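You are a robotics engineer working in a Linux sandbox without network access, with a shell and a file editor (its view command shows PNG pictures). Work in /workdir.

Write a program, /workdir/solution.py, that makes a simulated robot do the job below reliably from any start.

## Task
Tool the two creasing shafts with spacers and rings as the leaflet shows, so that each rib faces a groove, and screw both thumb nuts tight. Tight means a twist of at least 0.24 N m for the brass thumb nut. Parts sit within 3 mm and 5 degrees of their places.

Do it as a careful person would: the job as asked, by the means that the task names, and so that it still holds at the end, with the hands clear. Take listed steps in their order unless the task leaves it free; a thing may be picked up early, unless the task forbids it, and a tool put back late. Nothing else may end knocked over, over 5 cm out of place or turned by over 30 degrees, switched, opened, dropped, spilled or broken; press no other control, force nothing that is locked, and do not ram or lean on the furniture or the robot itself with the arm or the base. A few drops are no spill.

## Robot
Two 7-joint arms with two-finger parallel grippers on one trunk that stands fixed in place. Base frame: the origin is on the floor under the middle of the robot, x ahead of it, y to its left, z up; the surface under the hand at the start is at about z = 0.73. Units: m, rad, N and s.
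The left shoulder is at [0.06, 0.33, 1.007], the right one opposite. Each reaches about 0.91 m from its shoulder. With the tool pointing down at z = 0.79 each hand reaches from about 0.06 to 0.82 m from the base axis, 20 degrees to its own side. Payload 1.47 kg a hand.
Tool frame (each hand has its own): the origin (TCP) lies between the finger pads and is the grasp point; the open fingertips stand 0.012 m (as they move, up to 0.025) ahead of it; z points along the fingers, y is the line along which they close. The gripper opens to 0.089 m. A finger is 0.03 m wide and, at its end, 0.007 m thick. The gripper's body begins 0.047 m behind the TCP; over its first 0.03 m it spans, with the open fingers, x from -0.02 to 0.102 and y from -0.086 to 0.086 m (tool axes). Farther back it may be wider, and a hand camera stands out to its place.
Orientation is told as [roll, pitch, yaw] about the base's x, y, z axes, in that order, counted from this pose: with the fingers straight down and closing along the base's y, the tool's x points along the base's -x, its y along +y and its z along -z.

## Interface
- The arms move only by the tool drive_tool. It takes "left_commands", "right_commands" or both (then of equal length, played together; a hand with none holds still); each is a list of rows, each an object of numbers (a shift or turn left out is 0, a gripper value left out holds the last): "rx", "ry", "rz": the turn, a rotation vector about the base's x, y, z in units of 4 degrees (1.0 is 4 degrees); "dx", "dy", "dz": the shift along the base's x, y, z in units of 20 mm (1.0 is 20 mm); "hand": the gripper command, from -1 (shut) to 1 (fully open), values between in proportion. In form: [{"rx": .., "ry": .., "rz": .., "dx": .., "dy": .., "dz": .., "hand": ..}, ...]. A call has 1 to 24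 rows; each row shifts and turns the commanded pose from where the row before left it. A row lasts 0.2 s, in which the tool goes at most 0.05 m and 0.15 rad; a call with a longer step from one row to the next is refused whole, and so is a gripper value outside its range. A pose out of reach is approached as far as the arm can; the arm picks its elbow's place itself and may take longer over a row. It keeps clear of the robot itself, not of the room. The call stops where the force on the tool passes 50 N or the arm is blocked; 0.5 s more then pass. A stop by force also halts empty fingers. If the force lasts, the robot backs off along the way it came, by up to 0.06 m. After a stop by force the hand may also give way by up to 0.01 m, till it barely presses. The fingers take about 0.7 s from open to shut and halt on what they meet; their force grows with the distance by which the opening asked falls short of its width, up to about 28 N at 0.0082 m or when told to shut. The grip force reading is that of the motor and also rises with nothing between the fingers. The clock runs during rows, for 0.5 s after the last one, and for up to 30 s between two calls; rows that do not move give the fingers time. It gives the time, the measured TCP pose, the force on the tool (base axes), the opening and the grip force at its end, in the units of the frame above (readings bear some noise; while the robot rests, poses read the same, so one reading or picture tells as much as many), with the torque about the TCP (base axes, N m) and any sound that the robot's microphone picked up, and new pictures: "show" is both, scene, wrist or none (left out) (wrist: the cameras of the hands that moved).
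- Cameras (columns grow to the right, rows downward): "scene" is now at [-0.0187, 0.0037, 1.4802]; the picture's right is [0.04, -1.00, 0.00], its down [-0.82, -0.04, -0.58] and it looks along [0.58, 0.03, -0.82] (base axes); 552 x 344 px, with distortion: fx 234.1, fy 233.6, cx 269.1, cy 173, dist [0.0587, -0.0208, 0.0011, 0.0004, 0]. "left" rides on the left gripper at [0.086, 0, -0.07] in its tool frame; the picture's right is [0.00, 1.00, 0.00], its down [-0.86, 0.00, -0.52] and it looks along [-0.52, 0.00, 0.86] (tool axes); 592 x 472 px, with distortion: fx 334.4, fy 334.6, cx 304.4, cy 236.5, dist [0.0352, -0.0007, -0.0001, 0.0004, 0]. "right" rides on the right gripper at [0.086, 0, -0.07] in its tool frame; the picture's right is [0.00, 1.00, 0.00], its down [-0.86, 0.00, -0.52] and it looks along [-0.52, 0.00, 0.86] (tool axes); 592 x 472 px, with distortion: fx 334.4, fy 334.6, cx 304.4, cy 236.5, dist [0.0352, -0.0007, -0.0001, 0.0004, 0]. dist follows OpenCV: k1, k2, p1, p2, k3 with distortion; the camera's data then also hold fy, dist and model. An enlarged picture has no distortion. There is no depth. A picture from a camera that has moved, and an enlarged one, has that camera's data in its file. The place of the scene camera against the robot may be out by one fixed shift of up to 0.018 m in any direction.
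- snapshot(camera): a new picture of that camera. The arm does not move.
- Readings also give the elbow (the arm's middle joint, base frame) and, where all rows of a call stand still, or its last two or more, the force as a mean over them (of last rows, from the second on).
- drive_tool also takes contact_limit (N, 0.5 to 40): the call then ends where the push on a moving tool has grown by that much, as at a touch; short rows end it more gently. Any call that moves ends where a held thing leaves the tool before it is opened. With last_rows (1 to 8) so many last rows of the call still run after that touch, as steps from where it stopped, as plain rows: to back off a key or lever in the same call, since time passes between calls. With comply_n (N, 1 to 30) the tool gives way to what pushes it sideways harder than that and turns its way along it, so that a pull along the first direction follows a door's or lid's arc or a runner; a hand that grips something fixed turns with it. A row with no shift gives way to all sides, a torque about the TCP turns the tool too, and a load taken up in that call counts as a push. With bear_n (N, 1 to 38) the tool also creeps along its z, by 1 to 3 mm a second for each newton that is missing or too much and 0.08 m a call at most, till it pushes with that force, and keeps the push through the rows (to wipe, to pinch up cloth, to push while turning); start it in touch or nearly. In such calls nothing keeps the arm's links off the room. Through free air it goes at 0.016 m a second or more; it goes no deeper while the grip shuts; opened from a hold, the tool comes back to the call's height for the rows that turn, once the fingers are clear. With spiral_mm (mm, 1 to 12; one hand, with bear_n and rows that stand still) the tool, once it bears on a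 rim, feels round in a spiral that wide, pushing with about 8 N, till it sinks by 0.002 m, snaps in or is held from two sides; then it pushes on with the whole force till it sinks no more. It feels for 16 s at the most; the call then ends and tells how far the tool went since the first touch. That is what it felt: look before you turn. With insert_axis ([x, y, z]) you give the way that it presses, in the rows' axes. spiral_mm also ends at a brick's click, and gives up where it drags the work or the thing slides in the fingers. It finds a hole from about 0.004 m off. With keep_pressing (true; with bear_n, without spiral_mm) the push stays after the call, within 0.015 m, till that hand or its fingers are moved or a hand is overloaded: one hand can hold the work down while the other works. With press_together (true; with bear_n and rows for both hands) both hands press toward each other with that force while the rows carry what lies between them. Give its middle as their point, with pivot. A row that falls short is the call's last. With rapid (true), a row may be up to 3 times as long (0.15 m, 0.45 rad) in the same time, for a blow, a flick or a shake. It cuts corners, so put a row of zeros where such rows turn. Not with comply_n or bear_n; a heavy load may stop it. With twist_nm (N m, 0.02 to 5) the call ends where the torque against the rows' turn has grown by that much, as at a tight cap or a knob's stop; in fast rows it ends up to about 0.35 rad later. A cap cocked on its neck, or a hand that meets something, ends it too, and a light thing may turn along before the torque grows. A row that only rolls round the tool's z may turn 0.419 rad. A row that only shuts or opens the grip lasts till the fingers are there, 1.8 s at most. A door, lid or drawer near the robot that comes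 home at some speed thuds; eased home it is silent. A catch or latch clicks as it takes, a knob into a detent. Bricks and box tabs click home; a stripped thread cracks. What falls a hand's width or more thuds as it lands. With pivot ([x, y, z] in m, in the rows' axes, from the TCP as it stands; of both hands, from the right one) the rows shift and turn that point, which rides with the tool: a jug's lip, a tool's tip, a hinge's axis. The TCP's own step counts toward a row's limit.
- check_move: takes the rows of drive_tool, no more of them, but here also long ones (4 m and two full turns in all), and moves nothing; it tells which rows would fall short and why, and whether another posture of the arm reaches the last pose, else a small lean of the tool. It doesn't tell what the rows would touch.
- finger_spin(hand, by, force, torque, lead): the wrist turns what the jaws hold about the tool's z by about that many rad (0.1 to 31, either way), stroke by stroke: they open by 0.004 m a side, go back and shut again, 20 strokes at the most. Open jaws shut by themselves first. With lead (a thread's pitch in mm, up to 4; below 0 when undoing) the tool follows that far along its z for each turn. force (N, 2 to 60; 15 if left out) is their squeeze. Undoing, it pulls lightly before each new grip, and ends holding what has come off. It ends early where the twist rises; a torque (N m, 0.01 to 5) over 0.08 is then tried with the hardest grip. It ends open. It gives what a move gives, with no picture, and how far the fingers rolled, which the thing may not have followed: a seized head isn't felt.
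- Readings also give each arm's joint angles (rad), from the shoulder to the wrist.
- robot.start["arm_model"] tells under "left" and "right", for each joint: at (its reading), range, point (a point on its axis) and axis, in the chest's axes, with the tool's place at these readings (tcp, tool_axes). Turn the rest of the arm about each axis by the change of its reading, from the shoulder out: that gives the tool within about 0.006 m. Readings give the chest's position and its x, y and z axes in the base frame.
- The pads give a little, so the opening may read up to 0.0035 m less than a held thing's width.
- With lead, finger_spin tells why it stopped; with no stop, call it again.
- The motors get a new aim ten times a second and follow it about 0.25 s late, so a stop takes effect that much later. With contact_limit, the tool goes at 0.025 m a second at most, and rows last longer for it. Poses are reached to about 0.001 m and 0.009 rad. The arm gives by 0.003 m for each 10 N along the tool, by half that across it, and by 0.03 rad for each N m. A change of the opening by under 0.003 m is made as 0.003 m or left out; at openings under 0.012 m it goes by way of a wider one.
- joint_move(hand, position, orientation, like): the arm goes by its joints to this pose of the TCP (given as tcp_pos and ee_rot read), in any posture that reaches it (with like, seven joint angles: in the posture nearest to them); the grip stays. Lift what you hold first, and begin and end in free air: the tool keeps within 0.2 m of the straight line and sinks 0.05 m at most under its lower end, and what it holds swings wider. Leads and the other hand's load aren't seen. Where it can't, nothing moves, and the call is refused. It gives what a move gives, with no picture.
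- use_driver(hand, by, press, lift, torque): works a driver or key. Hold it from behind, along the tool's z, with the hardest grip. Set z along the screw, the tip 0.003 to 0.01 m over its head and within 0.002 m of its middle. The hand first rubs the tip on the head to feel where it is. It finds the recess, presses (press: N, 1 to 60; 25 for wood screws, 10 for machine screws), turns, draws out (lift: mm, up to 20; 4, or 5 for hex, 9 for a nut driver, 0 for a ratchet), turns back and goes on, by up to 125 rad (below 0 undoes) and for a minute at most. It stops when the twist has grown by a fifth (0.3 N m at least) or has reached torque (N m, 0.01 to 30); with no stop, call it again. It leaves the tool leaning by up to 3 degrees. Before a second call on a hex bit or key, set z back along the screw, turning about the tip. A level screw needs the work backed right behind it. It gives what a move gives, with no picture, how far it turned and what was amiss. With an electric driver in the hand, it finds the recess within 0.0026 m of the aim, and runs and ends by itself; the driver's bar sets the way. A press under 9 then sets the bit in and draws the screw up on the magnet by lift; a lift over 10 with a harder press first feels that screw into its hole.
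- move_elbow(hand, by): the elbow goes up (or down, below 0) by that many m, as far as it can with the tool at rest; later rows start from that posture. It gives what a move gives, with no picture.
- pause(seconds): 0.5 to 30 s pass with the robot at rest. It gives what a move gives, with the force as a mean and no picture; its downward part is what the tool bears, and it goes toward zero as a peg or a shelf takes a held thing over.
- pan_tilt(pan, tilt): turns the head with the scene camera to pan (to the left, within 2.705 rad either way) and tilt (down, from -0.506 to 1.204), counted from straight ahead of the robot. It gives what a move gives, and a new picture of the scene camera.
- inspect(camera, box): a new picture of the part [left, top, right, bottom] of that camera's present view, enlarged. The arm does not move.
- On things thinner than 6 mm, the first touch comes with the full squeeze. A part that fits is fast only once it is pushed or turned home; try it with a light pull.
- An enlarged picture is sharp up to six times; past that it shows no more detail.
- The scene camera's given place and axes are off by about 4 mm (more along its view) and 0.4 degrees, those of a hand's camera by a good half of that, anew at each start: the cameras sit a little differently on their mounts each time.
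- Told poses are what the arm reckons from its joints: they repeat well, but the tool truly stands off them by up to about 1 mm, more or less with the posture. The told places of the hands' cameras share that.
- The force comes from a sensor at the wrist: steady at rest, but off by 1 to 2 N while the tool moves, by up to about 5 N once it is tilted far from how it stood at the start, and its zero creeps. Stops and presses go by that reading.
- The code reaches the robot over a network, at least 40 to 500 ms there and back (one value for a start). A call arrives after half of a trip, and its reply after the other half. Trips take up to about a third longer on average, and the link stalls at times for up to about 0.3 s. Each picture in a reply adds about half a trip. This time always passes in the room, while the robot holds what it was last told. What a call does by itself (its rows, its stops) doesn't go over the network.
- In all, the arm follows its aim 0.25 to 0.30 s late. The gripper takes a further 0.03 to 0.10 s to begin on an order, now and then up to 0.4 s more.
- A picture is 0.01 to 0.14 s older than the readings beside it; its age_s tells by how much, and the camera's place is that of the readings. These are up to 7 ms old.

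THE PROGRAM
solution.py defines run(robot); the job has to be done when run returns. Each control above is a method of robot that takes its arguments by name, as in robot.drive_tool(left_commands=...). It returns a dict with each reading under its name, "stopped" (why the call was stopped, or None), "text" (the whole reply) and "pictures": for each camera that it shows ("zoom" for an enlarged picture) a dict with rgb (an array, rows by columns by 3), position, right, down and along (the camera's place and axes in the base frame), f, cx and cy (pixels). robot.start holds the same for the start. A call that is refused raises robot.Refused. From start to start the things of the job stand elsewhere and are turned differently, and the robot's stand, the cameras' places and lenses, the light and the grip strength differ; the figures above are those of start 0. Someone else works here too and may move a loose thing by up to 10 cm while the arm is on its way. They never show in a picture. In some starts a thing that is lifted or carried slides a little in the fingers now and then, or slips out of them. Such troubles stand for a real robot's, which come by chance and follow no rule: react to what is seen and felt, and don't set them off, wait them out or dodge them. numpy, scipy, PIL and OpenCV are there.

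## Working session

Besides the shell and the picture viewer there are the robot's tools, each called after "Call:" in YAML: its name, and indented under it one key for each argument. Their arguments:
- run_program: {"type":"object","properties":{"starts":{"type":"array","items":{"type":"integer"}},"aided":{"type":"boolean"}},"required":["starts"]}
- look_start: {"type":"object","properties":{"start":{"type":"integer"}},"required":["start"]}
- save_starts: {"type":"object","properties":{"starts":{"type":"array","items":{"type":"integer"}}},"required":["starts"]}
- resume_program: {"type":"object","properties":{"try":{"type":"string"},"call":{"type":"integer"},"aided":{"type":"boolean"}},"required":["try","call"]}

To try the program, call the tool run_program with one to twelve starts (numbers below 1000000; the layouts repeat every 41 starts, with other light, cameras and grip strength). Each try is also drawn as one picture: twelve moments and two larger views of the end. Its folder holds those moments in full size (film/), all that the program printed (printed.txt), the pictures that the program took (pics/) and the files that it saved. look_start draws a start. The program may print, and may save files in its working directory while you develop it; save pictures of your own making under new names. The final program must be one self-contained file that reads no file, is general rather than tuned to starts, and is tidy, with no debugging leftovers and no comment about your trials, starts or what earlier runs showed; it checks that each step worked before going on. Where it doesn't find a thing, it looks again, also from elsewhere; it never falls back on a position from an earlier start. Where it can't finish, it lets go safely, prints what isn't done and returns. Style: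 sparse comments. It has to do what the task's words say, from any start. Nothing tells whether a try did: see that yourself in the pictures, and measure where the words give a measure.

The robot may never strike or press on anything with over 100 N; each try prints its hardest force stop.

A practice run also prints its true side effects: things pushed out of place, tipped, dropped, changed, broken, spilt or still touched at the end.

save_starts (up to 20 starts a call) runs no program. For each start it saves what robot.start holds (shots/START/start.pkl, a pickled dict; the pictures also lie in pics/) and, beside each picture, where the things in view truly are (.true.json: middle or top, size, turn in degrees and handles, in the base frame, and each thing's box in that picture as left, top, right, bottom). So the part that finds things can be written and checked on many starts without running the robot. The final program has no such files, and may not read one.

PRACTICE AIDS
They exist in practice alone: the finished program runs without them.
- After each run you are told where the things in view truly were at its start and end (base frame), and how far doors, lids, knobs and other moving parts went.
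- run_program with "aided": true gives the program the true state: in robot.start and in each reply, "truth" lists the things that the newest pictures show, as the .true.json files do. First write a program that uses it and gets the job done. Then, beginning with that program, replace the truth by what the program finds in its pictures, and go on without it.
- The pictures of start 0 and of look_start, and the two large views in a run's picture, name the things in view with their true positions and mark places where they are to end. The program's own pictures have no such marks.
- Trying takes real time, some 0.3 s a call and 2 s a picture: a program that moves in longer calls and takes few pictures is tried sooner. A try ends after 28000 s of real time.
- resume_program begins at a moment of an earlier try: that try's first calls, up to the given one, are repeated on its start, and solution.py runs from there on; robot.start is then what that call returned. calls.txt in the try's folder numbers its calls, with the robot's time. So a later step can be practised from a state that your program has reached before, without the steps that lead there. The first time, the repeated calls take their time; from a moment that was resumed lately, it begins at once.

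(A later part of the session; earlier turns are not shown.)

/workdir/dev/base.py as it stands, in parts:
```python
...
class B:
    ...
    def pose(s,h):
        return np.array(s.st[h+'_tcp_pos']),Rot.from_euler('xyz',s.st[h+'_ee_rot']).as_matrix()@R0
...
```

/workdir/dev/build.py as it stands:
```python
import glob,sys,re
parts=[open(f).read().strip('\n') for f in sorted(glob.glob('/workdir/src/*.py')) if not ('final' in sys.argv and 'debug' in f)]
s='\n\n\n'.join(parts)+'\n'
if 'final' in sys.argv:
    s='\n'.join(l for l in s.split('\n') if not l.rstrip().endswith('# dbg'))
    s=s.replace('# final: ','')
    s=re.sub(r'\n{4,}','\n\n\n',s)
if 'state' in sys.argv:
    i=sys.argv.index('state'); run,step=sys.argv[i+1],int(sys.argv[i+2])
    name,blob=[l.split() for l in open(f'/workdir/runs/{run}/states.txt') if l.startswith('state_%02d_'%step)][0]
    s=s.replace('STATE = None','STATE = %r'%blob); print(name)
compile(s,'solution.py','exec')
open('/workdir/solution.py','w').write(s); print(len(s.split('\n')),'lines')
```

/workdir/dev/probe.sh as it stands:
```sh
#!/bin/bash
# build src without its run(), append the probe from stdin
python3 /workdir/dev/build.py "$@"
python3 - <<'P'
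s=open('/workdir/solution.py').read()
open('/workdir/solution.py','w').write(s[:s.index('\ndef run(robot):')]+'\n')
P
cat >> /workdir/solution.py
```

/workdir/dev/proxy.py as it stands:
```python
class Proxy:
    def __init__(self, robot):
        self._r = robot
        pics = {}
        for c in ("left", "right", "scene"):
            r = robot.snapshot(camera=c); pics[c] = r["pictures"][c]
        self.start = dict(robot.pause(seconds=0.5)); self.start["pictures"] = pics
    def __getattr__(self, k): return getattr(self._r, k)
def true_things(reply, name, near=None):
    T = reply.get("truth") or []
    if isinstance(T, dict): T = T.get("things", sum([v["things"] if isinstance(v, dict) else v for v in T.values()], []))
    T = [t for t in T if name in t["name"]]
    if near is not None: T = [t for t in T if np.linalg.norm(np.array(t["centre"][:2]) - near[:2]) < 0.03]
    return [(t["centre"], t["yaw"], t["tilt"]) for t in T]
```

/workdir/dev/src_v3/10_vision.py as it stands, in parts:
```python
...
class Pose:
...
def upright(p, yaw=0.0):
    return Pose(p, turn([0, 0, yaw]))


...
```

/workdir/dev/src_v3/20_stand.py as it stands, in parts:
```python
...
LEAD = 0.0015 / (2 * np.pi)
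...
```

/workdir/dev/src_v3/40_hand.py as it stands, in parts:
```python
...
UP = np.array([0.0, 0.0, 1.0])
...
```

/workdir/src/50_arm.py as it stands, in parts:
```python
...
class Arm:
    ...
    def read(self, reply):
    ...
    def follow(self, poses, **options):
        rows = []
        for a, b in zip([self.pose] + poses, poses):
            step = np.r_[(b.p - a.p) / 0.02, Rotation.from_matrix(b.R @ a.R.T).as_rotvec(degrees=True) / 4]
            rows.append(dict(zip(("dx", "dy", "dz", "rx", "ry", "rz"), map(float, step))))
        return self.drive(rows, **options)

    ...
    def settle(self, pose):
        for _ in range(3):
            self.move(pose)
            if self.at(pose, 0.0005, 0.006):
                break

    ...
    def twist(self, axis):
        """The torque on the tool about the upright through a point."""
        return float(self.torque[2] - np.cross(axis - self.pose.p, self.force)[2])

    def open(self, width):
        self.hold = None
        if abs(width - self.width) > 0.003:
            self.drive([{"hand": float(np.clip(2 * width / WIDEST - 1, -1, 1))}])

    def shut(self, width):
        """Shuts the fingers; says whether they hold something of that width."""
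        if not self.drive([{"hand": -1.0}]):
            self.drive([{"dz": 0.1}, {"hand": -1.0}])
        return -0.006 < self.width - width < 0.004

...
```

```bash
cd /workdir; head -40 runs/027_start11/printed.txt
```

```text
start hand -168.1 tw -0.03 0.0361 F [0.  1.1 0.1] T [-0.08 -0.01 -0.03] [-169, 7, -178, -22, -178, -80, -178]
back hand 106.9 tw 0.00 0.0471 F [ 0.1  0.7 -0.4] T [-0.1   0.04  0.01] [-169, 7, -178, -22, -178, -80, -178]
shut hand 106.8 tw 0.00 0.0357 F [ 0.4  0.6 -0.3] T [-0.08  0.01  0.01] [-169, 7, -178, -22, -178, -80, -178]
 step hand 106.0 tw 0.09 0.0357 F [ 0.4  0.6 -0.2] T [-0.04  0.08  0.1 ] [-170, 7, -178, -22, -178, -80, -178]
 step hand 105.1 tw 0.18 0.0357 F [ 0.5  0.2 -0.5] T [-0.05  0.02  0.19] [-171, 7, -178, -22, -178, -80, -178]
 step hand 104.2 tw 0.30 0.0357 F [ 1.1 -0.2 -0.3] T [-0.09 -0.03  0.31] [-171, 7, -178, -22, -178, -80, -178]
 step hand 103.1 tw 0.30 0.0357 F [-0.3  0.5 -0.2] T [-0.09  0.04  0.31] [-172, 7, -178, -23, -178, -80, -178]
 step hand 101.9 tw 0.29 0.0361 F [-0.6  2.3  0.2] T [-0.08  0.1   0.3 ] [-172, 7, -178, -23, -179, -80, -178]
 step hand 100.6 tw 0.29 0.0361 F [ 0.1  0.9 -0.2] T [-0.07  0.07  0.3 ] [-172, 6, -178, -23, -179, -80, -178]
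 step hand 99.4 tw 0.25 0.0361 F [ 0.2  0.6 -0.3] T [-0.07  0.08  0.26] [-172, 6, -179, -23, -179, -80, -178]
 step hand 98.3 tw 0.27 0.0361 F [ 0.   0.7 -0.4] T [-0.11  0.06  0.28] [-172, 6, -179, -23, -179, -80, -178]
 step hand 96.9 tw 0.24 0.0361 F [ 0.4  0.8 -0.2] T [-0.1   0.1   0.25] [-172, 6, -179, -23, -179, -80, -178]
 step hand 95.9 tw 0.23 0.0361 F [ 0.1  0.7 -0.5] T [-0.09  0.05  0.24] [-172, 6, -179, -23, -179, -80, -178]
 step hand 94.7 tw 0.21 0.0361 F [ 0.   0.7 -0.1] T [-0.08  0.08  0.22] [-173, 6, -179, -23, -179, -81, -178]
 step hand 93.5 tw 0.19 0.0361 F [ 0.1  0.4 -0.2] T [-0.05  0.06  0.2 ] [-173, 6, -179, -23, -179, -81, -178]
 step hand 92.2 tw 0.14 0.0357 F [ 0.1  0.7 -0.2] T [-0.09  0.08  0.15] [-173, 6, -179, -23, -179, -81, -178]
 step hand 91.0 tw 0.15 0.0357 F [-0.2  0.4 -0.2] T [-0.07  0.03  0.16] [-173, 6, -179, -23, -179, -81, -178]
 step hand 89.9 tw 0.13 0.0357 F [-0.2  0.5 -0.4] T [-0.08  0.03  0.14] [-173, 6, -179, -23, -179, -81, -178]
 step hand 88.7 tw 0.11 0.0357 F [-0.2  0.6 -0.3] T [-0.1   0.04  0.12] [-173, 6, -179, -23, -179, -81, -178]
 step hand 87.8 tw 0.06 0.0357 F [-0.6  2.3  0. ] T [-0.06  0.08  0.07] [-173, 6, -179, -23, -179, -81, -178]
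 step hand 86.0 tw -0.08 0.0353 F [ 0.3  1.2 -0.2] T [-0.08  0.05 -0.07] [-173, 6, -179, -23, -179, -81, -178]
 step hand 85.2 tw 0.01 0.0353 F [ 0.1  0.5 -0.5] T [-0.05  0.05  0.02] [-172, 6, -179, -23, -179, -81, -178]
 step hand 84.1 tw 0.09 0.035 F [ 0.   0.4 -0.5] T [-0.05  0.01  0.1 ] [-172, 6, -179, -23, -179, -81, -178]
 step hand 83.1 tw 0.25 0.035 F [ 0.1  0.7 -0.5] T [-0.09  0.06  0.26] [-173, 6, -179, -23, -179, -81, -178]
 step hand 82.1 tw 0.32 0.035 F [-0.3  1.  -0.1] T [-0.1   0.04  0.33] [-173, 5, -179, -23, -179, -81, -178]
 step hand 81.2 tw 0.41 0.035 F [-0.1  0.7 -0.3] T [-0.06  0.06  0.42] [-173, 5, -179, -23, -179, -81, -178]
 held hand 80.8 tw 0.10 0.035 F [0.1 0.8 0.5] T [0.05 0.35 0.11] [-174, 5, -180, -24, -179, -81, -178]
open hand 80.3 tw -0.00 0.0471 F [ 0.1  0.3 -0.3] T [-0.04  0.03  0.01] [-174, 5, -180, -24, -179, -81, -178]
shut hand 80.3 tw -0.00 0.035 F [-1.3  1.5  1. ] T [-0.04  0.07  0.01] [-174, 5, -180, -24, -179, -81, -178]
 step hand 80.1 tw 0.38 0.035 F [-1.2  0.8  1.1] T [0.01 0.16 0.39] [-174, 5, -180, -24, -179, -81, -178]
 held hand 79.7 tw 0.16 0.035 F [ 0.4  0.3 -0.1] T [0.06 0.32 0.17] [-174, 5, -180, -24, -180, -81, -178]
open hand 79.2 tw -0.01 0.0471 F [ 0.   0.5 -0.4] T [-0.06  0.03  0.  ] [-174, 5, -180, -24, -180, -81, -178]
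shut hand 79.2 tw 0.01 0.035 F [ 1.   0.  -0.4] T [-0.11  0.01  0.02] [-174, 5, -180, -24, -180, -81, -178]
 step hand 79.1 tw 0.41 0.035 F [-0.1  0.   0.1] T [0.02 0.2  0.42] [-174, 5, -180, -24, -180, -81, -178]
 step hand 77.8 tw 0.39 0.0353 F [-0.1  0.7  0.1] T [-0.06  0.17  0.4 ] [-174, 5, 180, -24, -180, -81, -178]
 step hand 76.7 tw 0.49 0.0353 F [-0.2  0.4 -0.4] T [-0.07  0.03  0.5 ] [-175, 4, 180, -24, -180, -81, -178]
 held hand 76.2 tw 0.24 0.0353 F [ 1.8  0.1 -0.6] T [-0.11  0.06  0.25] [-175, 4, 180, -24, -180, -81, -179]
open hand 75.7 tw -0.01 0.0467 F [ 0.   0.6 -0.6] T [-0.08  0.02  0.  ] [-175, 4, 180, -24, -180, -81, -179]
waited hand 75.7 tw -0.00 0.0467 F [-0.1  0.6 -0.5] T [-0.08  0.    0.01] [-175, 4, 180, -24, -180, -81, -179]
 undo hand 76.8 tw -0.02 0.0353 F [ 0.2  0.5 -0.3] T [-0.08  0.03 -0.01] [-175, 4, 180, -24, -180, -81, -179]
```

```bash
cd /workdir && (cat dev/proxy.py; cat <<'E'
def run(robot):
    robot = Proxy(robot); arm = Arm(robot, "left"); axis = np.array([0.5456, 0.0556, 0.87])
    out = open("log.txt", "w")
    def state(tag):
        r = robot.snapshot(camera="left")
        t = sorted(true_things(r, "", axis), key=lambda q: -q[0][2])
        print(tag, "hand %.1f tw %.2f" % (np.degrees(arm.pose.yaw), arm.twist(axis) - idle), arm.width, arm.force[2], [round(q[1]) for q in t if abs(q[0][2]-0.813) > 0.001][:3], file=out, flush=True)
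    def steps(a, n, limit):
        for k in range(n):
            arm.follow([upright(axis + a * LEAD * UP, a) * Pose(-axis) * arm.pose]); state("  step")
            if arm.twist(axis) - idle > limit: break
    def let(): arm.open(0.047); state("open")
    idle = 0
    arm.open(0.047)
    for k in range(12): arm.follow([upright(axis, 0.4) * Pose(-axis) * arm.pose], rapid=True)
    arm.settle(upright(axis, np.radians(116) - arm.pose.yaw) * Pose(-axis) * arm.pose)
    idle = arm.twist(axis); state("back")
    arm.shut(0.036); state("shut"); steps(-0.015, 20, 0.33); let()
    arm.read(robot.pause(seconds=30)); state("waited")
    arm.shut(0.036); state("shut"); steps(-0.012, 20, 0.33); let()
    arm.shut(0.036); state("shut"); steps(0.008, 12, 9); 
    steps(-0.012, 20, 0.33)
    steps(0.008, 10, 9); steps(-0.012, 20, 0.33); let()
    arm.read(robot.pause(seconds=30)); arm.read(robot.pause(seconds=30)); state("waited")
    arm.shut(0.036); state("shut"); steps(-0.012, 20, 0.33); let()
E
) | dev/probe.sh
```

```text
1922 lines
```

Call:
resume_program:
  try: "runs/026_start11"
  call: 524
  aided: true

```text
start 11: the program ran to its end; ended at 1058 s after 132 calls; force stops 0; side effects: none; picture: runs/028_start11/film.png
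truly, at the start (base frame, m): creasing shaft stand middle [0.608, 0.056, 0.813], turned 180.0 degrees; red spacer middle [0.75, 0.292, 0.742], turned 8.0 degrees; rib ring middle [0.486, 0.148, 0.743], turned 174.0 degrees; green spacer middle [0.467, 0.41, 0.751], turned -34.0 degrees; rib ring middle [0.704, 0.354, 0.743], turned -85.0 degrees; blue spacer middle [0.591, 0.204, 0.746], turned 17.0 degrees; rib ring middle [0.424, 0.32, 0.743], turned 176.0 degrees; red spacer middle [0.439, 0.221, 0.742], turned -163.0 degrees; red spacer middle [0.423, -0.08, 0.742], turned 143.0 degrees; groove ring middle [0.729, -0.309, 0.743], turned 69.0 degrees; green spacer middle [0.452, -0.317, 0.751], turned -84.0 degrees; groove ring middle [0.611, -0.193, 0.743], turned 67.0 degrees; blue spacer middle [0.648, -0.344, 0.746], turned -28.0 degrees; groove ring middle [0.684, -0.07, 0.743], turned 115.0 degrees; red spacer middle [0.423, -0.162, 0.742], turned 77.0 degrees; brass thumb nut middle [0.604, 0.383, 0.744], turned 178.0 degrees
truly, at the end (base frame, m): creasing shaft stand middle [0.608, 0.055, 0.813], turned 180.0 degrees; red spacer middle [0.546, 0.055, 0.866], turned 5.0 degrees; rib ring middle [0.67, 0.055, 0.853], turned -179.0 degrees; green spacer middle [0.669, 0.055, 0.797], turned -95.0 degrees; rib ring middle [0.67, 0.056, 0.819], turned -178.0 degrees; blue spacer middle [0.669, 0.055, 0.836], turned -33.0 degrees; rib ring middle [0.669, 0.055, 0.775], turned -177.0 degrees; red spacer middle [0.67, 0.056, 0.762], turned 148.0 degrees; groove ring middle [0.546, 0.056, 0.853], turned -180.0 degrees; green spacer middle [0.546, 0.055, 0.797], turned -81.0 degrees; groove ring middle [0.546, 0.055, 0.775], turned -178.0 degrees; blue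 spacer middle [0.546, 0.056, 0.836], turned -24.0 degrees; groove ring middle [0.546, 0.055, 0.819], turned -180.0 degrees; red spacer middle [0.67, 0.055, 0.866], turned 22.0 degrees; brass thumb nut middle [0.546, 0.055, 0.88], turned -174.0 degrees; brass thumb nut middle [0.518, -0.354, 0.744], turned 147.0 degrees
```

```bash
cd /workdir; cat runs/028_start11/log.txt
```

```text
back hand 115.7 tw 0.00 0.0471 -0.2 [-169, 7, -178]
shut hand 115.6 tw 0.01 0.035 0.1 [-169, 7, -178]
  step hand 115.1 tw 0.07 0.035 0.8 [-169, 7, -178]
  step hand 114.2 tw 0.08 0.035 0.1 [-170, 7, -178]
  step hand 113.5 tw 0.16 0.035 0.5 [-171, 7, -178]
  step hand 112.9 tw 0.27 0.035 0.6 [-172, 7, -178]
  step hand 112.3 tw 0.38 0.035 0.3 [-172, 7, -178]
open hand 111.5 tw 0.00 0.0471 -0.3 [-172, 6, -178]
waited hand 111.5 tw 0.00 0.0471 -0.1 [-172, 6, -178]
shut hand 111.5 tw 0.02 0.035 0.4 [-172, 6, -178]
  step hand 111.5 tw 0.20 0.035 0.4 [-172, 6, -178]
  step hand 111.0 tw 0.44 0.035 0.4 [-173, 6, -179]
open hand 109.9 tw -0.01 0.0471 -0.4 [-173, 6, -179]
shut hand 109.9 tw -0.00 0.0353 0.6 [-173, 6, -179]
  step hand 110.5 tw 0.03 0.035 0.7 [-173, 6, -179]
  step hand 111.0 tw -0.08 0.035 0.6 [-173, 6, -179]
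  step hand 111.4 tw -0.07 0.035 0.4 [-172, 6, -179]
  step hand 111.5 tw -0.07 0.035 0.0 [-172, 6, -179]
  step hand 112.0 tw -0.05 0.035 0.2 [-172, 6, -179]
  step hand 112.6 tw -0.06 0.035 0.3 [-171, 6, -179]
  step hand 113.2 tw -0.01 0.035 -0.2 [-171, 6, -179]
  step hand 113.7 tw -0.04 0.035 0.4 [-170, 6, -179]
  step hand 114.1 tw -0.04 0.035 -0.3 [-170, 6, -179]
  step hand 114.6 tw -0.04 0.035 -0.2 [-169, 6, -179]
  step hand 115.1 tw -0.00 0.035 -0.2 [-169, 6, -179]
  step hand 115.6 tw 0.02 0.035 -0.3 [-168, 6, -179]
  step hand 115.1 tw 0.02 0.035 -0.3 [-169, 6, -179]
  step hand 114.4 tw -0.02 0.035 0.5 [-170, 6, -179]
  step hand 113.8 tw 0.06 0.035 -0.3 [-170, 6, -179]
  step hand 112.9 tw 0.11 0.035 -0.4 [-171, 6, -179]
  step hand 112.6 tw 0.12 0.035 -0.4 [-171, 6, -179]
  step hand 111.9 tw 0.24 0.035 -0.5 [-172, 6, -179]
  step hand 111.3 tw 0.24 0.035 0.2 [-173, 6, -179]
  step hand 110.8 tw 0.37 0.035 -0.5 [-173, 6, -179]
  step hand 110.7 tw 0.10 0.035 -0.5 [-173, 6, -179]
  step hand 110.8 tw 0.13 0.035 -0.3 [-173, 6, -179]
  step hand 111.3 tw 0.06 0.035 -0.3 [-173, 6, -179]
  step hand 111.8 tw 0.02 0.035 -0.2 [-172, 6, -179]
  step hand 112.4 tw -0.01 0.035 -0.4 [-172, 6, -179]
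  step hand 112.9 tw -0.03 0.035 0.0 [-171, 6, -179]
  step hand 113.4 tw 0.02 0.035 -0.6 [-171, 5, -179]
  step hand 113.4 tw -0.00 0.035 -0.4 [-171, 5, -179]
  step hand 113.9 tw -0.03 0.035 0.6 [-170, 5, -179]
  step hand 114.4 tw 0.03 0.035 -0.4 [-170, 5, -179]
  step hand 114.0 tw -0.03 0.035 0.5 [-170, 5, -179]
  step hand 113.5 tw 0.05 0.035 -0.1 [-171, 5, -179]
  step hand 112.6 tw 0.06 0.035 -0.3 [-171, 5, -179]
  step hand 112.3 tw 0.10 0.035 -0.6 [-172, 5, -179]
  step hand 111.5 tw 0.19 0.035 -0.3 [-173, 5, -179]
  step hand 110.9 tw 0.15 0.035 0.3 [-173, 5, -180]
  step hand 110.4 tw 0.36 0.035 -0.4 [-174, 5, -180]
open hand 109.8 tw 0.00 0.0471 0.0 [-174, 5, -180]
waited hand 109.8 tw 0.00 0.0471 -0.3 [-174, 5, -180]
shut hand 109.9 tw 0.15 0.035 -0.2 [-174, 5, -180]
  step hand 109.9 tw 0.32 0.035 -0.3 [-174, 5, -180]
  step hand 109.1 tw 0.41 0.035 -0.5 [-174, 5, -180]
open hand 108.5 tw -0.00 0.0471 -0.2 [-174, 5, -180]
```

```bash
cd /workdir && ls && wc -l src/* && cat src/60_job.py
```

```text
dev
pics
runs
shots
solution.py
src
start0
    6 src/00_head.py
  273 src/10_vision.py
   82 src/20_stand.py
  298 src/30_parts.py
  181 src/35_bench.py
  130 src/40_hand.py
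  195 src/45_plan.py
  157 src/50_arm.py
   66 src/55_debug.py
  515 src/60_job.py
 1903 total
# The leaflet's steps; None stands for the ring that belongs on the shaft.
STEPS = (RED, None, GREEN, None, BLUE, None, RED, NUT)
RINGS = {"rib": RIB, "groove": GROOVE}
HEAD_POSES = ((0.0, 0.92), (0.25, 0.8), (-0.25, 0.8), (0.0, 1.1))
# A nut's thread takes at MOUTH below the shaft's tip; it sinks by LEAD a radian and is down after about RUN radians.
MOUTH, RUN = 0.0095, 38.0
# The twist that is aimed at, and the least reading that is sure to be over 0.24 N m.
FIRM, TIGHT = 0.33, 0.29


class Job:
    def __init__(self, robot):
        self.robot, self.bench = robot, Bench()
        self.arms = {name: Arm(robot, name) for name in HANDS}
        self.busy = self.scene = self.scene_mount = None
        self.todo = [(kind or RINGS[shaft], shaft) for step, kind in enumerate(STEPS)
                     for shaft in list(SHAFT_X)[::-1 if step % 2 else 1]]

    @property
    def carry(self):
        return self.bench.level + CARRY

    def park(self):
        if self.busy:
            arm, self.busy = self.arms[self.busy], None
            arm.rise(self.carry)
            arm.travel(arm.rest())

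    def engage(self, hand):
        arm = self.arms[hand]
        if self.busy != hand:
            self.park()
            self.busy = hand
        if arm.mount is None:
            self.calibrate(arm)
        return arm

    def scene_zoom(self, points):
        return zoom(self.robot, "scene", self.scene, self.scene.camera, points, self.scene_mount)

    def find_stand(self):
        """Finds the leaflet and the stand with the head's camera; gives that camera's view of the stand."""
        self.park()
        bench = self.bench
        for pan, tilt in HEAD_POSES:
            self.overview = self.robot.pan_tilt(pan=pan, tilt=tilt)["pictures"]["scene"]
            self.scene = View(self.overview, self.scene_mount)
            leaflet = find_leaflet(self.scene, bench.level)
            rough = leaflet and spot_stand(self.scene, leaflet, bench.level)
            if rough:
                view = self.scene_zoom(square(rough.p, 0.16, TIP))
                stand, support = measure_stand(view, rough, bench.stacks)
                log("stand", stand.p.round(4), np.degrees(stand.yaw).round(1), round(support, 2), "leaflet", leaflet.p.round(3))  # dbg
                if support > 0.45:
                    bench.leaflet, bench.stand = leaflet, upright(np.r_[stand.p[:2], bench.level + PLATE[2]], stand.yaw)
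                    return stand
        raise Unfinished("the stand was not found")

    def calibrate(self, arm):
        """Fits the hand camera's mount and the stand's pose to pictures taken round the wrist."""
        bench, shoulder = self.bench, SHOULDERS[arm.name]
        for nearer in (0.02, 0.08, -0.03):
            azimuth = heading(bench.stand.p - shoulder)
            point = shoulder + min(np.linalg.norm((bench.stand.p - shoulder)[:2]) - nearer, 0.66) * toward(azimuth)
            pictures = []
            for roll in np.array([-2.4, -0.8, 0.8, 2.4]) * SIDES[arm.name]:
                arm.travel(raised(Pose(point, tool_axes(azimuth + roll, 0)), self.carry + 0.01))
                pictures.append(arm.picture())
            views = [View(picture) for picture in pictures]
            rough = max((measure_stand(view, bench.stand, bench.stacks) for view in views), key=lambda r: r[1])[0]
            rough = upright(np.r_[rough.p[:2], bench.stand.p[2]], rough.yaw)
            mount, stand, support = calibrate(pictures, rough, bench.stacks)
            log("calibrated", arm.name, (mount * 1000).round(1), stand.p.round(4), np.degrees(stand.yaw).round(2), round(support, 2))  # dbg
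            if support > 0.55:
                arm.mount, bench.stand = mount, stand
                arm.cast = np.median([mat_cast(view, bench.leaflet([-0.17, 0, 0]), (0.14, 0.3)) for view in views], axis=0)
                return
        raise Unfinished("the stand was not seen well from the hand")

    def survey(self):
        """Looks for loose parts with the head's camera."""
        self.park()
        bench = self.bench
        self.scene = View(self.robot.snapshot(camera="scene")["pictures"]["scene"], self.scene_mount)
        cast = bench.map_mat(self.scene)
        beyond = np.array([0.05, 0.14 if bench.strays else 0.05, 0])
        low, high = bench.mat.min(axis=0) - beyond, bench.mat.max(axis=0) + beyond
        high[0] = bench.leaflet.p[0] + 0.1
        half = (high - low)[:2] / [4, 6]
        found = []
        for middle in lattice(low[0] + half[0] * np.array([1, 3]), low[1] + half[1] * np.array([1, 3, 5]), [bench.level]):
            found += bench.parts_in(self.scene_zoom(square(middle, half + 0.04, 0.03)), cast, middle, half + 0.012)
        bench.parts = distinct(found)
        log("survey", [(p.kind.name[:3], *p.middle[:2].round(3).tolist(), round(p.merit, 2), *([] if p.upright else [round(p.pose.lean, 2)])) for p in bench.parts])  # dbg

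    def look_around(self, arm, point, half=0.1):
        found = self.bench.parts_in(arm.look(square(point, half + 0.025, 0.03)), arm.cast, point, (half, half))
        self.bench.note(found)
        log("  seen", [(p.kind.name[:3], *p.foot.round(4).tolist(), round(p.merit, 2), round(p.pose.lean, 2), round(np.degrees(p.pose.yaw)) if p.marked else "") for p in found])  # dbg
        return found

    def search(self, kind):
        """Looks for a part of the kind from the head, then from the hands all over the mat."""
        bench = self.bench
        bench.strays.add(kind)
        self.survey()
        low, high = bench.mat.min(axis=0), bench.mat.max(axis=0)
        xs, ys = np.linspace(low[0] + 0.07, bench.leaflet.p[0] - 0.03, 2), np.linspace(high[1], low[1], 6)
        places = [np.array([x, y, bench.level]) for row, y in enumerate(ys) for x in xs[::-1 if row % 2 else 1]]
        for roll, point in itertools.product((0.0, 1.6), places):
            if bench.loose(kind):
                return
            arm = self.engage("left" if point[1] > 0 else "right")
            azimuth = heading(point - SHOULDERS[arm.name]) - roll * SIDES[arm.name]
            arm.travel(raised(Pose(point, tool_axes(azimuth, 0.3)), self.carry + 0.06))
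            self.look_around(arm, point, 0.14)
        if not bench.loose(kind):
            raise Unfinished(f"no {kind.name} was found")

    def touch_mat(self, arm):
        """Feels the mat's height with shut fingers."""
        bench = self.bench
        probe = Part(RED, upright([0, 0, 0]))
        options = [(mat_costs(bench, probe, spot, AZIMUTHS)[HANDS.index(arm.name), 0], spot) for spot in bench.free_spots()[:12]]
        for costs, spot in sorted(options, key=lambda option: option[0].min())[:3]:
            tool = Pose(spot + (fingertip(0) + 0.02) * UP, tool_axes(AZIMUTHS[costs.argmin()], 0))
            arm.travel(raised(tool, self.carry))
            if not np.isfinite(costs.min()) or any(p.distance(spot) < 0.05 for p in self.look_around(arm, spot)):
                continue
            arm.open(0.0)
            touched = arm.feel(tool, 10) and not arm.feel(Pose(tool.p - 0.035 * UP, tool.R), 3, 0.002)
            level = arm.pose.p[2] - fingertip(arm.width)
            arm.rise(self.carry)
            log("touch", spot.round(3), touched, level)  # dbg
            if touched and abs(level - bench.level) < 0.012:
                lift = (level - bench.level) * UP
                arm.mount = arm.mount - np.r_[arm.eye.R.T @ lift, 0, 0, 0]
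                bench.level, bench.stand, bench.leaflet = level, Pose(lift) * bench.stand, Pose(lift) * bench.leaflet
                return

    def prepare(self):
        for arm in self.arms.values():
            arm.repose(arm.rest())
        seen = self.find_stand()
        bench = self.bench
        arm = self.engage("left" if bench.stand.p[1] > 0 else "right")
        self.scene_mount = np.r_[self.scene.told.R.T @ (bench.stand.p - seen.p), 0, 0, 0]
        bench.leaflet = find_leaflet(View(self.overview, self.scene_mount), bench.level) or bench.leaflet
        self.survey()
        self.touch_mat(self.engage(arm.name))

    def fetch(self, kind, shaft, failures):
        """Picks up a part of the kind; gives the move that it is in, or None."""
        bench, seen = self.bench, []
        for attempt in range(8):
            if not bench.loose(kind):
                self.search(kind)
            whim = max(failures + attempt // 3 - 1, 0)
            move = plan_move(bench, bench.loose(kind), shaft, self.busy, self.arms[self.busy or "left"].pose, whim)
            if move is None:
                self.survey()
                return None
            log("plan", kind.name, shaft, move.hand, move.part.middle.round(3), "tilt", move.hold.tilt, "w", move.hold.width, "az", round(move.take, 2), round(move.give, 2), "spot", move.spot, "release", move.release and round(move.release.tilt, 2), "cost", round(move.cost, 1))  # dbg
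            arm = self.engage(move.hand)
            arm.open(move.hold.opening)
            below = np.r_[move.part.middle[:2], bench.level]
            arm.travel(raised(move.hold.tool(below, move.take), self.carry))
            bench.forget(move.part)
            tried = move.part in seen
            if tried:
                taken = self.grasp(arm, move)
                arm.rise(self.carry)
                if taken:
                    return move
            seen = [part for part in bench.parts if part.distance(below) < 0.015] or self.look_around(arm, below)
            if tried or all(part.distance(below) > 0.02 for part in seen):
                bench.letdowns.append(move.part)
        return None

    def grasp(self, arm, move):
        """Goes down, looks at the part once more from close by and takes it; says whether it is held."""
        part, hold, kind = move.part, move.hold, move.part.kind
        floor = self.bench.floor(part)
        tool = hold.tool(np.r_[part.middle[:2], floor], move.take)
        arm.move(raised(tool, floor + CLEAR + 0.04))
        if not arm.feel(Pose(tool.p + 0.05 * UP, tool.R), 10):
            return False
        view = arm.look(square(part.middle - 0.02 * UP, 0.04, 0.04))
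        if part.flat:
            again = measure_lying(view, arm.cast, kind, part.middle + kind.height / 2 * UP)
        else:
            again = measure_stray(view, arm.cast, kind, part.middle, floor)
        turned = again.turn_from(part)
        log("  close", ((again.middle - part.middle) * 1000).round(1), round(again.support, 2), round(again.pose.lean, 2), np.degrees(turned).round(1))  # dbg
        if again.support < 0.5:
            return False
        if abs(turned) > 0.15:
            self.bench.note([again])
            return False
        move.give += turned * (move.spot is not None and part.upright)
        tool = hold.tool(np.r_[again.middle[:2], floor], move.take + turned)
        arm.move(Pose(tool.p + 0.035 * UP, tool.R))
        if not arm.feel(tool, 5, 0.004) and arm.pose.p[2] > tool.p[2] + 0.004:
            return False
        if not arm.shut(hold.width):
            log("  empty", arm.width)  # dbg
            arm.open(hold.opening)
            self.bench.strays.add(kind)
            return False
        foot = arm.pose.inverse()(np.r_[again.middle[:2], again.foot[2] if again.upright else floor])
        arm.hold = Hold(kind, hold.tilt, foot * [1, 0, 1], again.pose.yaw - arm.pose.yaw, hold.width)
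        log("  held", arm.width, (hold.foot * 1000).round(1), (foot * 1000).round(1))  # dbg
        return True

    def put_down(self, arm, hold, spot, azimuth):
        """Sets the held part on a spot of the mat; says whether there was room."""
        tool = hold.tool(spot, azimuth)
        arm.travel(raised(tool, self.carry))
        arm.move(raised(tool, self.bench.level + CLEAR + 0.04))
        if arm.feel(Pose(tool.p + 0.02 * UP, tool.R), 6):
            arm.feel(Pose(tool.p - 0.005 * UP, tool.R), 3, 0.002)
        log("  put", round((arm.pose.p - tool.p)[2] * 1000, 1), arm.force)  # dbg
        room = arm.pose.p[2] < tool.p[2] + 0.008
        if room:
            arm.open(hold.opening)
        arm.rise(self.carry)
        if hold.tilt > 0.55:
            arm.travel(raised(Hold(hold.kind, 0.0).tool(spot, azimuth), self.carry))
        self.look_around(arm, spot)
        return room

    def set_aside(self, arm):
        """Puts whatever the hand holds on a free spot."""
        for _ in range(5):
            if not arm.hold:
                return
            arm.rise(self.carry)
            spot, azimuth = plan_release(self.bench, arm.name, arm.hold)[1:]
            if spot is None:
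                break
            self.bench.strays.add(arm.hold.kind)
            if not self.put_down(arm, arm.hold, spot, azimuth):
                self.bench.avoid(spot)
        if arm.hold:
            raise Unfinished(f"there is no room to put the {arm.hold.kind.name} down")

    def pursue(self, arm, kind):
        """Looks for a part that has slipped out, under the hand first and then on the whole table."""
        bench = self.bench
        below = np.r_[arm.pose.p[:2], bench.level]
        known = len(bench.loose(kind))
        bench.strays.add(kind)
        arm.rise(self.carry)
        arm.open(WIDEST)
        self.look_around(arm, below, 0.13)
        if len(bench.loose(kind)) <= known:
            self.survey()

    def refind_stand(self, arm):
        """Looks for the stand again from the hand, for it may have been pushed."""
        bench = self.bench
        arm.rise(self.carry + 0.06)
        view = View(arm.picture(), arm.mount)
        for rough in (bench.stand, spot_stand(view, bench.leaflet, bench.level)):
            stand, support = measure_stand(view, rough, bench.stacks) if rough else (None, 0.0)
            log("  refind", stand and stand.p.round(4), stand and np.degrees(stand.yaw).round(1), support)  # dbg
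            if support > 0.55:
                bench.stand = upright(np.r_[stand.p[:2], bench.stand.p[2]], stand.yaw)
                return
        self.set_aside(arm)
        self.find_stand()

    def sight(self, arm, shaft, azimuth):
        """From above a shaft, measures its tip and how the part sits in the fingers; gives the tip or None."""
        bench, hold = self.bench, arm.hold
        tip = bench.shaft(shaft, TIP)
        arm.travel(hold.hover(tip, azimuth))
        expected = hold.part(arm.pose)
        view = arm.look(np.vstack([square(expected.p, 0.028, -hold.kind.height), square(tip, 0.015, -0.03)]))
        part = measure_held(view, arm.cast, hold.kind, Pose(expected.p, expected.R @ turn([0, 0, -hold.spin])))
        seen, support = measure_tip(view, Pose(bench.shaft(shaft, 0), bench.stand.R), bench.stacks[shaft])
        if part.support > 0.45:
            arm.hold = hold.seen_as(arm.pose, part)
        if hold.kind.keyed: yaws(self, arm, "hover", False)  # dbg
        log("  sight", "part", round(part.support, 2), ((arm.hold.foot - hold.foot) * 1000).round(1), "tilt", round(arm.hold.tilt - hold.tilt, 3), "spin", np.degrees(wrap(arm.hold.spin - hold.spin)).round(1), part.marked, "tip", round(support, 2), ((seen - tip) * 1000).round(1), arm.width)  # dbg
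        if support < 0.45 or np.linalg.norm(seen - tip) > 0.004:
            self.refind_stand(arm)
            return None
        return seen if part.support > 0.45 and part.upright and part.marked == hold.kind.keyed else None

    def thread(self, arm, shaft, azimuth):
        """Lowers the held part over a shaft, as far as the hand can follow; gives the shaft's tip if it went on."""
        bench, kind = self.bench, arm.hold.kind
        seat = bench.shaft(shaft, bench.stacks[shaft])[2]
        for attempt in range(3):
            tip = self.sight(arm, shaft, azimuth)
            hold, width = arm.hold, arm.width
            if not hold:
                break
            if kind.keyed:
                azimuth = bench.stand.yaw + AHEAD - hold.spin
            if not np.isfinite(shaft_costs(bench, arm.name, hold, shaft, [azimuth])[0]):
                break
            if tip is None:
                continue
            arm.move(hold.tool(tip + 0.012 * UP, azimuth))
            arm.settle(hold.tool(tip + (0.006 if kind is NUT else -0.01) * UP, azimuth))
            if kind is NUT:
                goal, enough = tip - (MOUTH + 0.002) * UP, tip[2] - 0.006
            else:
                goal, enough = hold.deepest(tip, seat + 0.0005), max(seat + 0.004, tip[2] - 0.036)
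            arm.feel(hold.tool(goal, azimuth), 4 if kind is NUT else 10, 0.001 if kind is NUT else 0.003)
            if attempt and arm.pose(hold.foot)[2] > enough and kind is NUT:
                arm.drive([{}] * 4, bear_n=6, spiral_mm=3, insert_axis=[0, 0, -1])
            foot = arm.pose(hold.foot)
            log("  thread", ((foot - goal) * 1000).round(1), "depth", round(1000 * (tip[2] - foot[2]), 1), arm.force, arm.torque, arm.width)  # dbg
            if foot[2] < enough and not (kind.keyed and abs(arm.width - width) > 0.001):
                return tip
            arm.feel(Pose(arm.pose.p + (tip[2] + 0.01 - foot[2]) * UP, arm.pose.R), 15, 0.006)
            arm.rise(self.carry)
        return None

    def on_shaft(self, arm, kind, top):
        """A part of the kind as seen from the hand near a place on a shaft, or None; a ring is seen from its mark's side."""
        stand, outward = self.bench.stand, heading(top - SHOULDERS[arm.name])
        side = np.clip(wrap(stand.yaw - np.pi / 2 - outward), -2.1, 2.1) * kind.keyed
        aside = stand.inverse()((arm.pose * arm.eye).p)[1] < -0.02 or not kind.keyed
        found = None
        for roll in (None, 0.0, 0.6, -0.6)[not aside:]:
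            if roll is not None:
                arm.rise(self.carry)
                arm.travel(raised(Pose(top, tool_axes(outward + side + roll, 0.06)), self.carry))
            view = arm.look(square(top - 0.02 * UP, 0.032, 0.04))
            part = measure_seated(view, arm.cast, kind, Pose(top, stand.R))
            log("  seated", kind.name, round(part.support, 2), round(part.merit, 2), ((part.pose.p - top) * 1000).round(1), np.degrees(wrap(part.pose.yaw - stand.yaw)).round(1) if part.marked else "", arm.time)  # dbg
            yaws(self, arm, "after", False)  # dbg
            if part.support > 0.55 and part.merit > 0.15 and abs(part.pose.p[2] - top[2]) < 0.004:
                found = part
                if part.marked == kind.keyed:
                    break
        return found

    def seated(self, arm, kind, shaft, tip):
        """Lets go and draws back; says whether the part is seen in its place on the shaft."""
        if kind.keyed: yaws(self, arm, "before")  # dbg
        arm.open(kind.width + 0.012)
        if kind.keyed: yaws(self, arm, "opened")  # dbg
        arm.rise(self.carry - 0.02)
        arm.move(arm.within_reach(Pose(arm.pose.p + 0.035 * toward(arm.pose.yaw), arm.pose.R)))
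        foot = TIP - MOUTH if kind is NUT else self.bench.stacks[shaft]
        top = tip + (foot + kind.height - TIP) * UP
        part = self.on_shaft(arm, kind, top)
        arm.rise(self.carry)
        if part and kind.keyed:
            self.square_up(part, top)
        return part is not None

    def square_up(self, ring, top):
        """A ring can turn in its play as it drops down the shaft; a squeeze on its sides turns it back."""
        bench, kind = self.bench, ring.kind

        def askew():
            return abs(wrap(ring.pose.yaw - bench.stand.yaw - AHEAD)) if ring.marked else np.inf

        if askew() < 0.03:
            return
        for move in plan_squaring(bench, Part(kind, Pose(top)), self.busy)[:4]:
            log("square", move.hand, move.hold.tilt, round(wrap(move.take - heading(top - SHOULDERS[move.hand])), 2), round(move.cost, 1))  # dbg
            arm, tool = self.engage(move.hand), move.hold.tool(move.part.foot, move.take)
            arm.open(move.hold.opening)
            arm.travel(raised(tool, self.carry))
            above = Pose(tool.p + 0.01 * UP, tool.R)
            if arm.at(raised(tool, self.carry), 0.04, 0.03) and arm.feel(above, 6, 0.005) and arm.at(above, 0.003, 0.03):
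                arm.settle(tool)
                tare = arm.force  # dbg
                arm.shut(kind.width)
                log("  squeezed", arm.width, (arm.force - tare).round(1), arm.torque, ((arm.pose.p - tool.p) * 1000).round(1), arm.joints.round(2), posture(arm.name, tool).round(2))  # dbg
                arm.open(move.hold.opening)
            arm.rise(self.carry)
            arm.travel(raised(Pose(top, tool_axes(move.take, 0.06)), self.carry))
            ring = self.on_shaft(arm, kind, top) or ring
            if askew() < 0.035:
                return
        if askew() > 0.08:
            print(f"A {kind.name} is not seen to be square with its shaft.")

    def add(self, kind, shaft):
        """Puts a part of the kind on a shaft."""
        bench = self.bench
        for failures in range(24):
            try:
                move = self.fetch(kind, shaft, failures)
                if move is None:
                    continue
                arm = self.arms[move.hand]
                if move.spot is not None:
                    self.put_down(arm, move.release or arm.hold, move.spot, move.give)
                else:
                    tip = self.thread(arm, shaft, move.give)
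                    if tip is not None and self.seated(arm, kind, shaft, tip):
                        return
                    if tip is not None:
                        raise Unfinished(f"the {kind.name} is not seen in its place")
                self.set_aside(arm)
            except Lost:
                log("LOST")  # dbg
                arm, tip = self.arms[self.busy], bench.shaft(shaft, TIP)
                if np.linalg.norm((arm.pose.p - tip)[:2]) < 0.03 and self.seated(arm, kind, shaft, tip):
                    return
                self.pursue(arm, kind)
        raise Unfinished(f"the {kind.name} could not be put on")

    def tighten(self, arm, axis, room, idle):
        """Turns on slowly until the twist is firm or the room is used up; gives the highest twist that the nut bore."""
        start, peak = arm.pose.yaw, 0.0
        for _ in range(12):
            twist, left = arm.twist(axis) - idle, min(room, 0.9) - wrap(start - arm.pose.yaw)
            peak = max(peak, twist)
            log("    tighten", round(twist, 3), round(arm.pose.yaw, 3), arm.force, arm.width)  # dbg
            if peak > FIRM or left < 0.02:
                break
            arm.wind(axis, min(left, 0.19), 0.008, twist_nm=max(FIRM - twist, 0.04))
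        return peak

    def screw(self, shaft):
        """Runs the nut on a shaft down in strokes and tightens it."""
        bench = self.bench
        plan = plan_strokes(bench, shaft, self.busy)
        if plan is None:
            raise Unfinished(f"no hand can turn the nut on the {shaft} shaft")
        hand, hold, first, stroke = plan
        log("strokes", hand, hold.tilt, round(first, 2), round(stroke, 2))  # dbg
        arm = self.engage(hand)
        seat, foot = bench.shaft(shaft, bench.stacks[shaft]), bench.shaft(shaft, TIP - MOUTH)
        arm.open(hold.opening)
        arm.travel(raised(hold.tool(foot, first), self.carry))
        arm.move(hold.tool(foot + 0.035 * UP, first))
        nut = self.on_shaft(arm, NUT, foot + NUT.height * UP)
        if nut is None:
            raise Unfinished(f"the nut is not seen on the {shaft} shaft")
        foot[:2] = nut.pose.p[:2]
        arm.travel(hold.tool(foot + 0.035 * UP, first))
        arm.feel(hold.tool(foot, first), 8, 0.005)

        def gone():
            return (first - arm.pose.yaw + 0.3) % (2 * np.pi) - 0.3

        begin, turned, proofs = first, 0.0, 0
        while proofs < 2:
            if turned > 1.6 * RUN:
                raise Unfinished(f"the nut on the {shaft} shaft does not get tight")
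            arm.settle(hold.tool(foot, begin))
            idle = arm.twist(foot)
            tare = arm.force  # dbg
            if not arm.shut(NUT.width):
                raise Unfinished(f"the nut on the {shaft} shaft could not be gripped")
            log("  grip", (arm.force - tare).round(1), arm.width)  # dbg
            room, twist = stroke - (first - begin), 0.0
            brisk = np.clip(RUN - 5 - turned, 0, room)
            if proofs or not (arm.wind(foot, brisk, 0.14, twist_nm=0.13) and arm.wind(foot, room - brisk, 0.05, twist_nm=0.13)):
                twist = self.tighten(arm, foot, stroke - gone(), idle)
            proofs += twist > TIGHT
            angle = gone() - (first - begin)
            turned += max(angle, 1.0)
            foot[2] = max(foot[2] - angle * LEAD, seat[2])
            log("  turned", round(turned, 1), round(1000 * (foot[2] - seat[2]), 1), round(arm.twist(foot) - idle, 3), (arm.force - tare).round(1), arm.time)  # dbg
            arm.open(NUT.width + 0.011)
            if proofs < 2:
                # Once the pads have found two of the nut's twelve sides, they keep to such sides.
                begin = first - gone() % (np.pi / 6) * (twist > TIGHT)
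                back = np.linspace(first - gone(), begin, 2 + int(abs(gone()) / 0.4))[1:]
                arm.follow([hold.tool(foot, azimuth) for azimuth in back], rapid=True)
        arm.move(Pose(arm.pose.p + 0.035 * UP, arm.pose.R))
        seen = self.on_shaft(arm, NUT, np.r_[foot[:2], seat[2] + NUT.height])
        arm.rise(self.carry)
        if seen is None:
            raise Unfinished(f"the nut on the {shaft} shaft is tight but not down on the spacer")

    def work(self):
        if self.bench.stand is None:  # dbg
            self.prepare()  # dbg
        # final: self.prepare()
        while self.todo:
            checkpoint(self)  # dbg
            kind, shaft = self.todo[0]
            self.add(kind, shaft)
            if kind is NUT:
                self.screw(shaft)
            self.bench.stacks[shaft] += kind.height
            self.todo.pop(0)

    def withdraw(self):
        """Lets go of what is held and takes the hands away."""
        if self.busy:
            arm = self.arms[self.busy]
            if not arm.hold:
                arm.open(max(arm.width, NUT.width + 0.012))
            with contextlib.suppress(Lost):
                self.set_aside(arm)
        self.park()


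def run(robot):
    robot = Counted(robot)  # dbg
    job = Job(robot)
    job = resumed(job)  # dbg
    try:
        job.work()
        print("Both shafts are tooled and both nuts are tight.")
    except (Unfinished, robot.Refused) as why:
        print(f"Stopped: {why}. Not done:", ", ".join(f"{kind.name} on the {shaft} shaft" for kind, shaft in job.todo))
    try:
        job.withdraw()
    except (Unfinished, robot.Refused) as why:
        print(f"The hand could not be taken away: {why}.")
```

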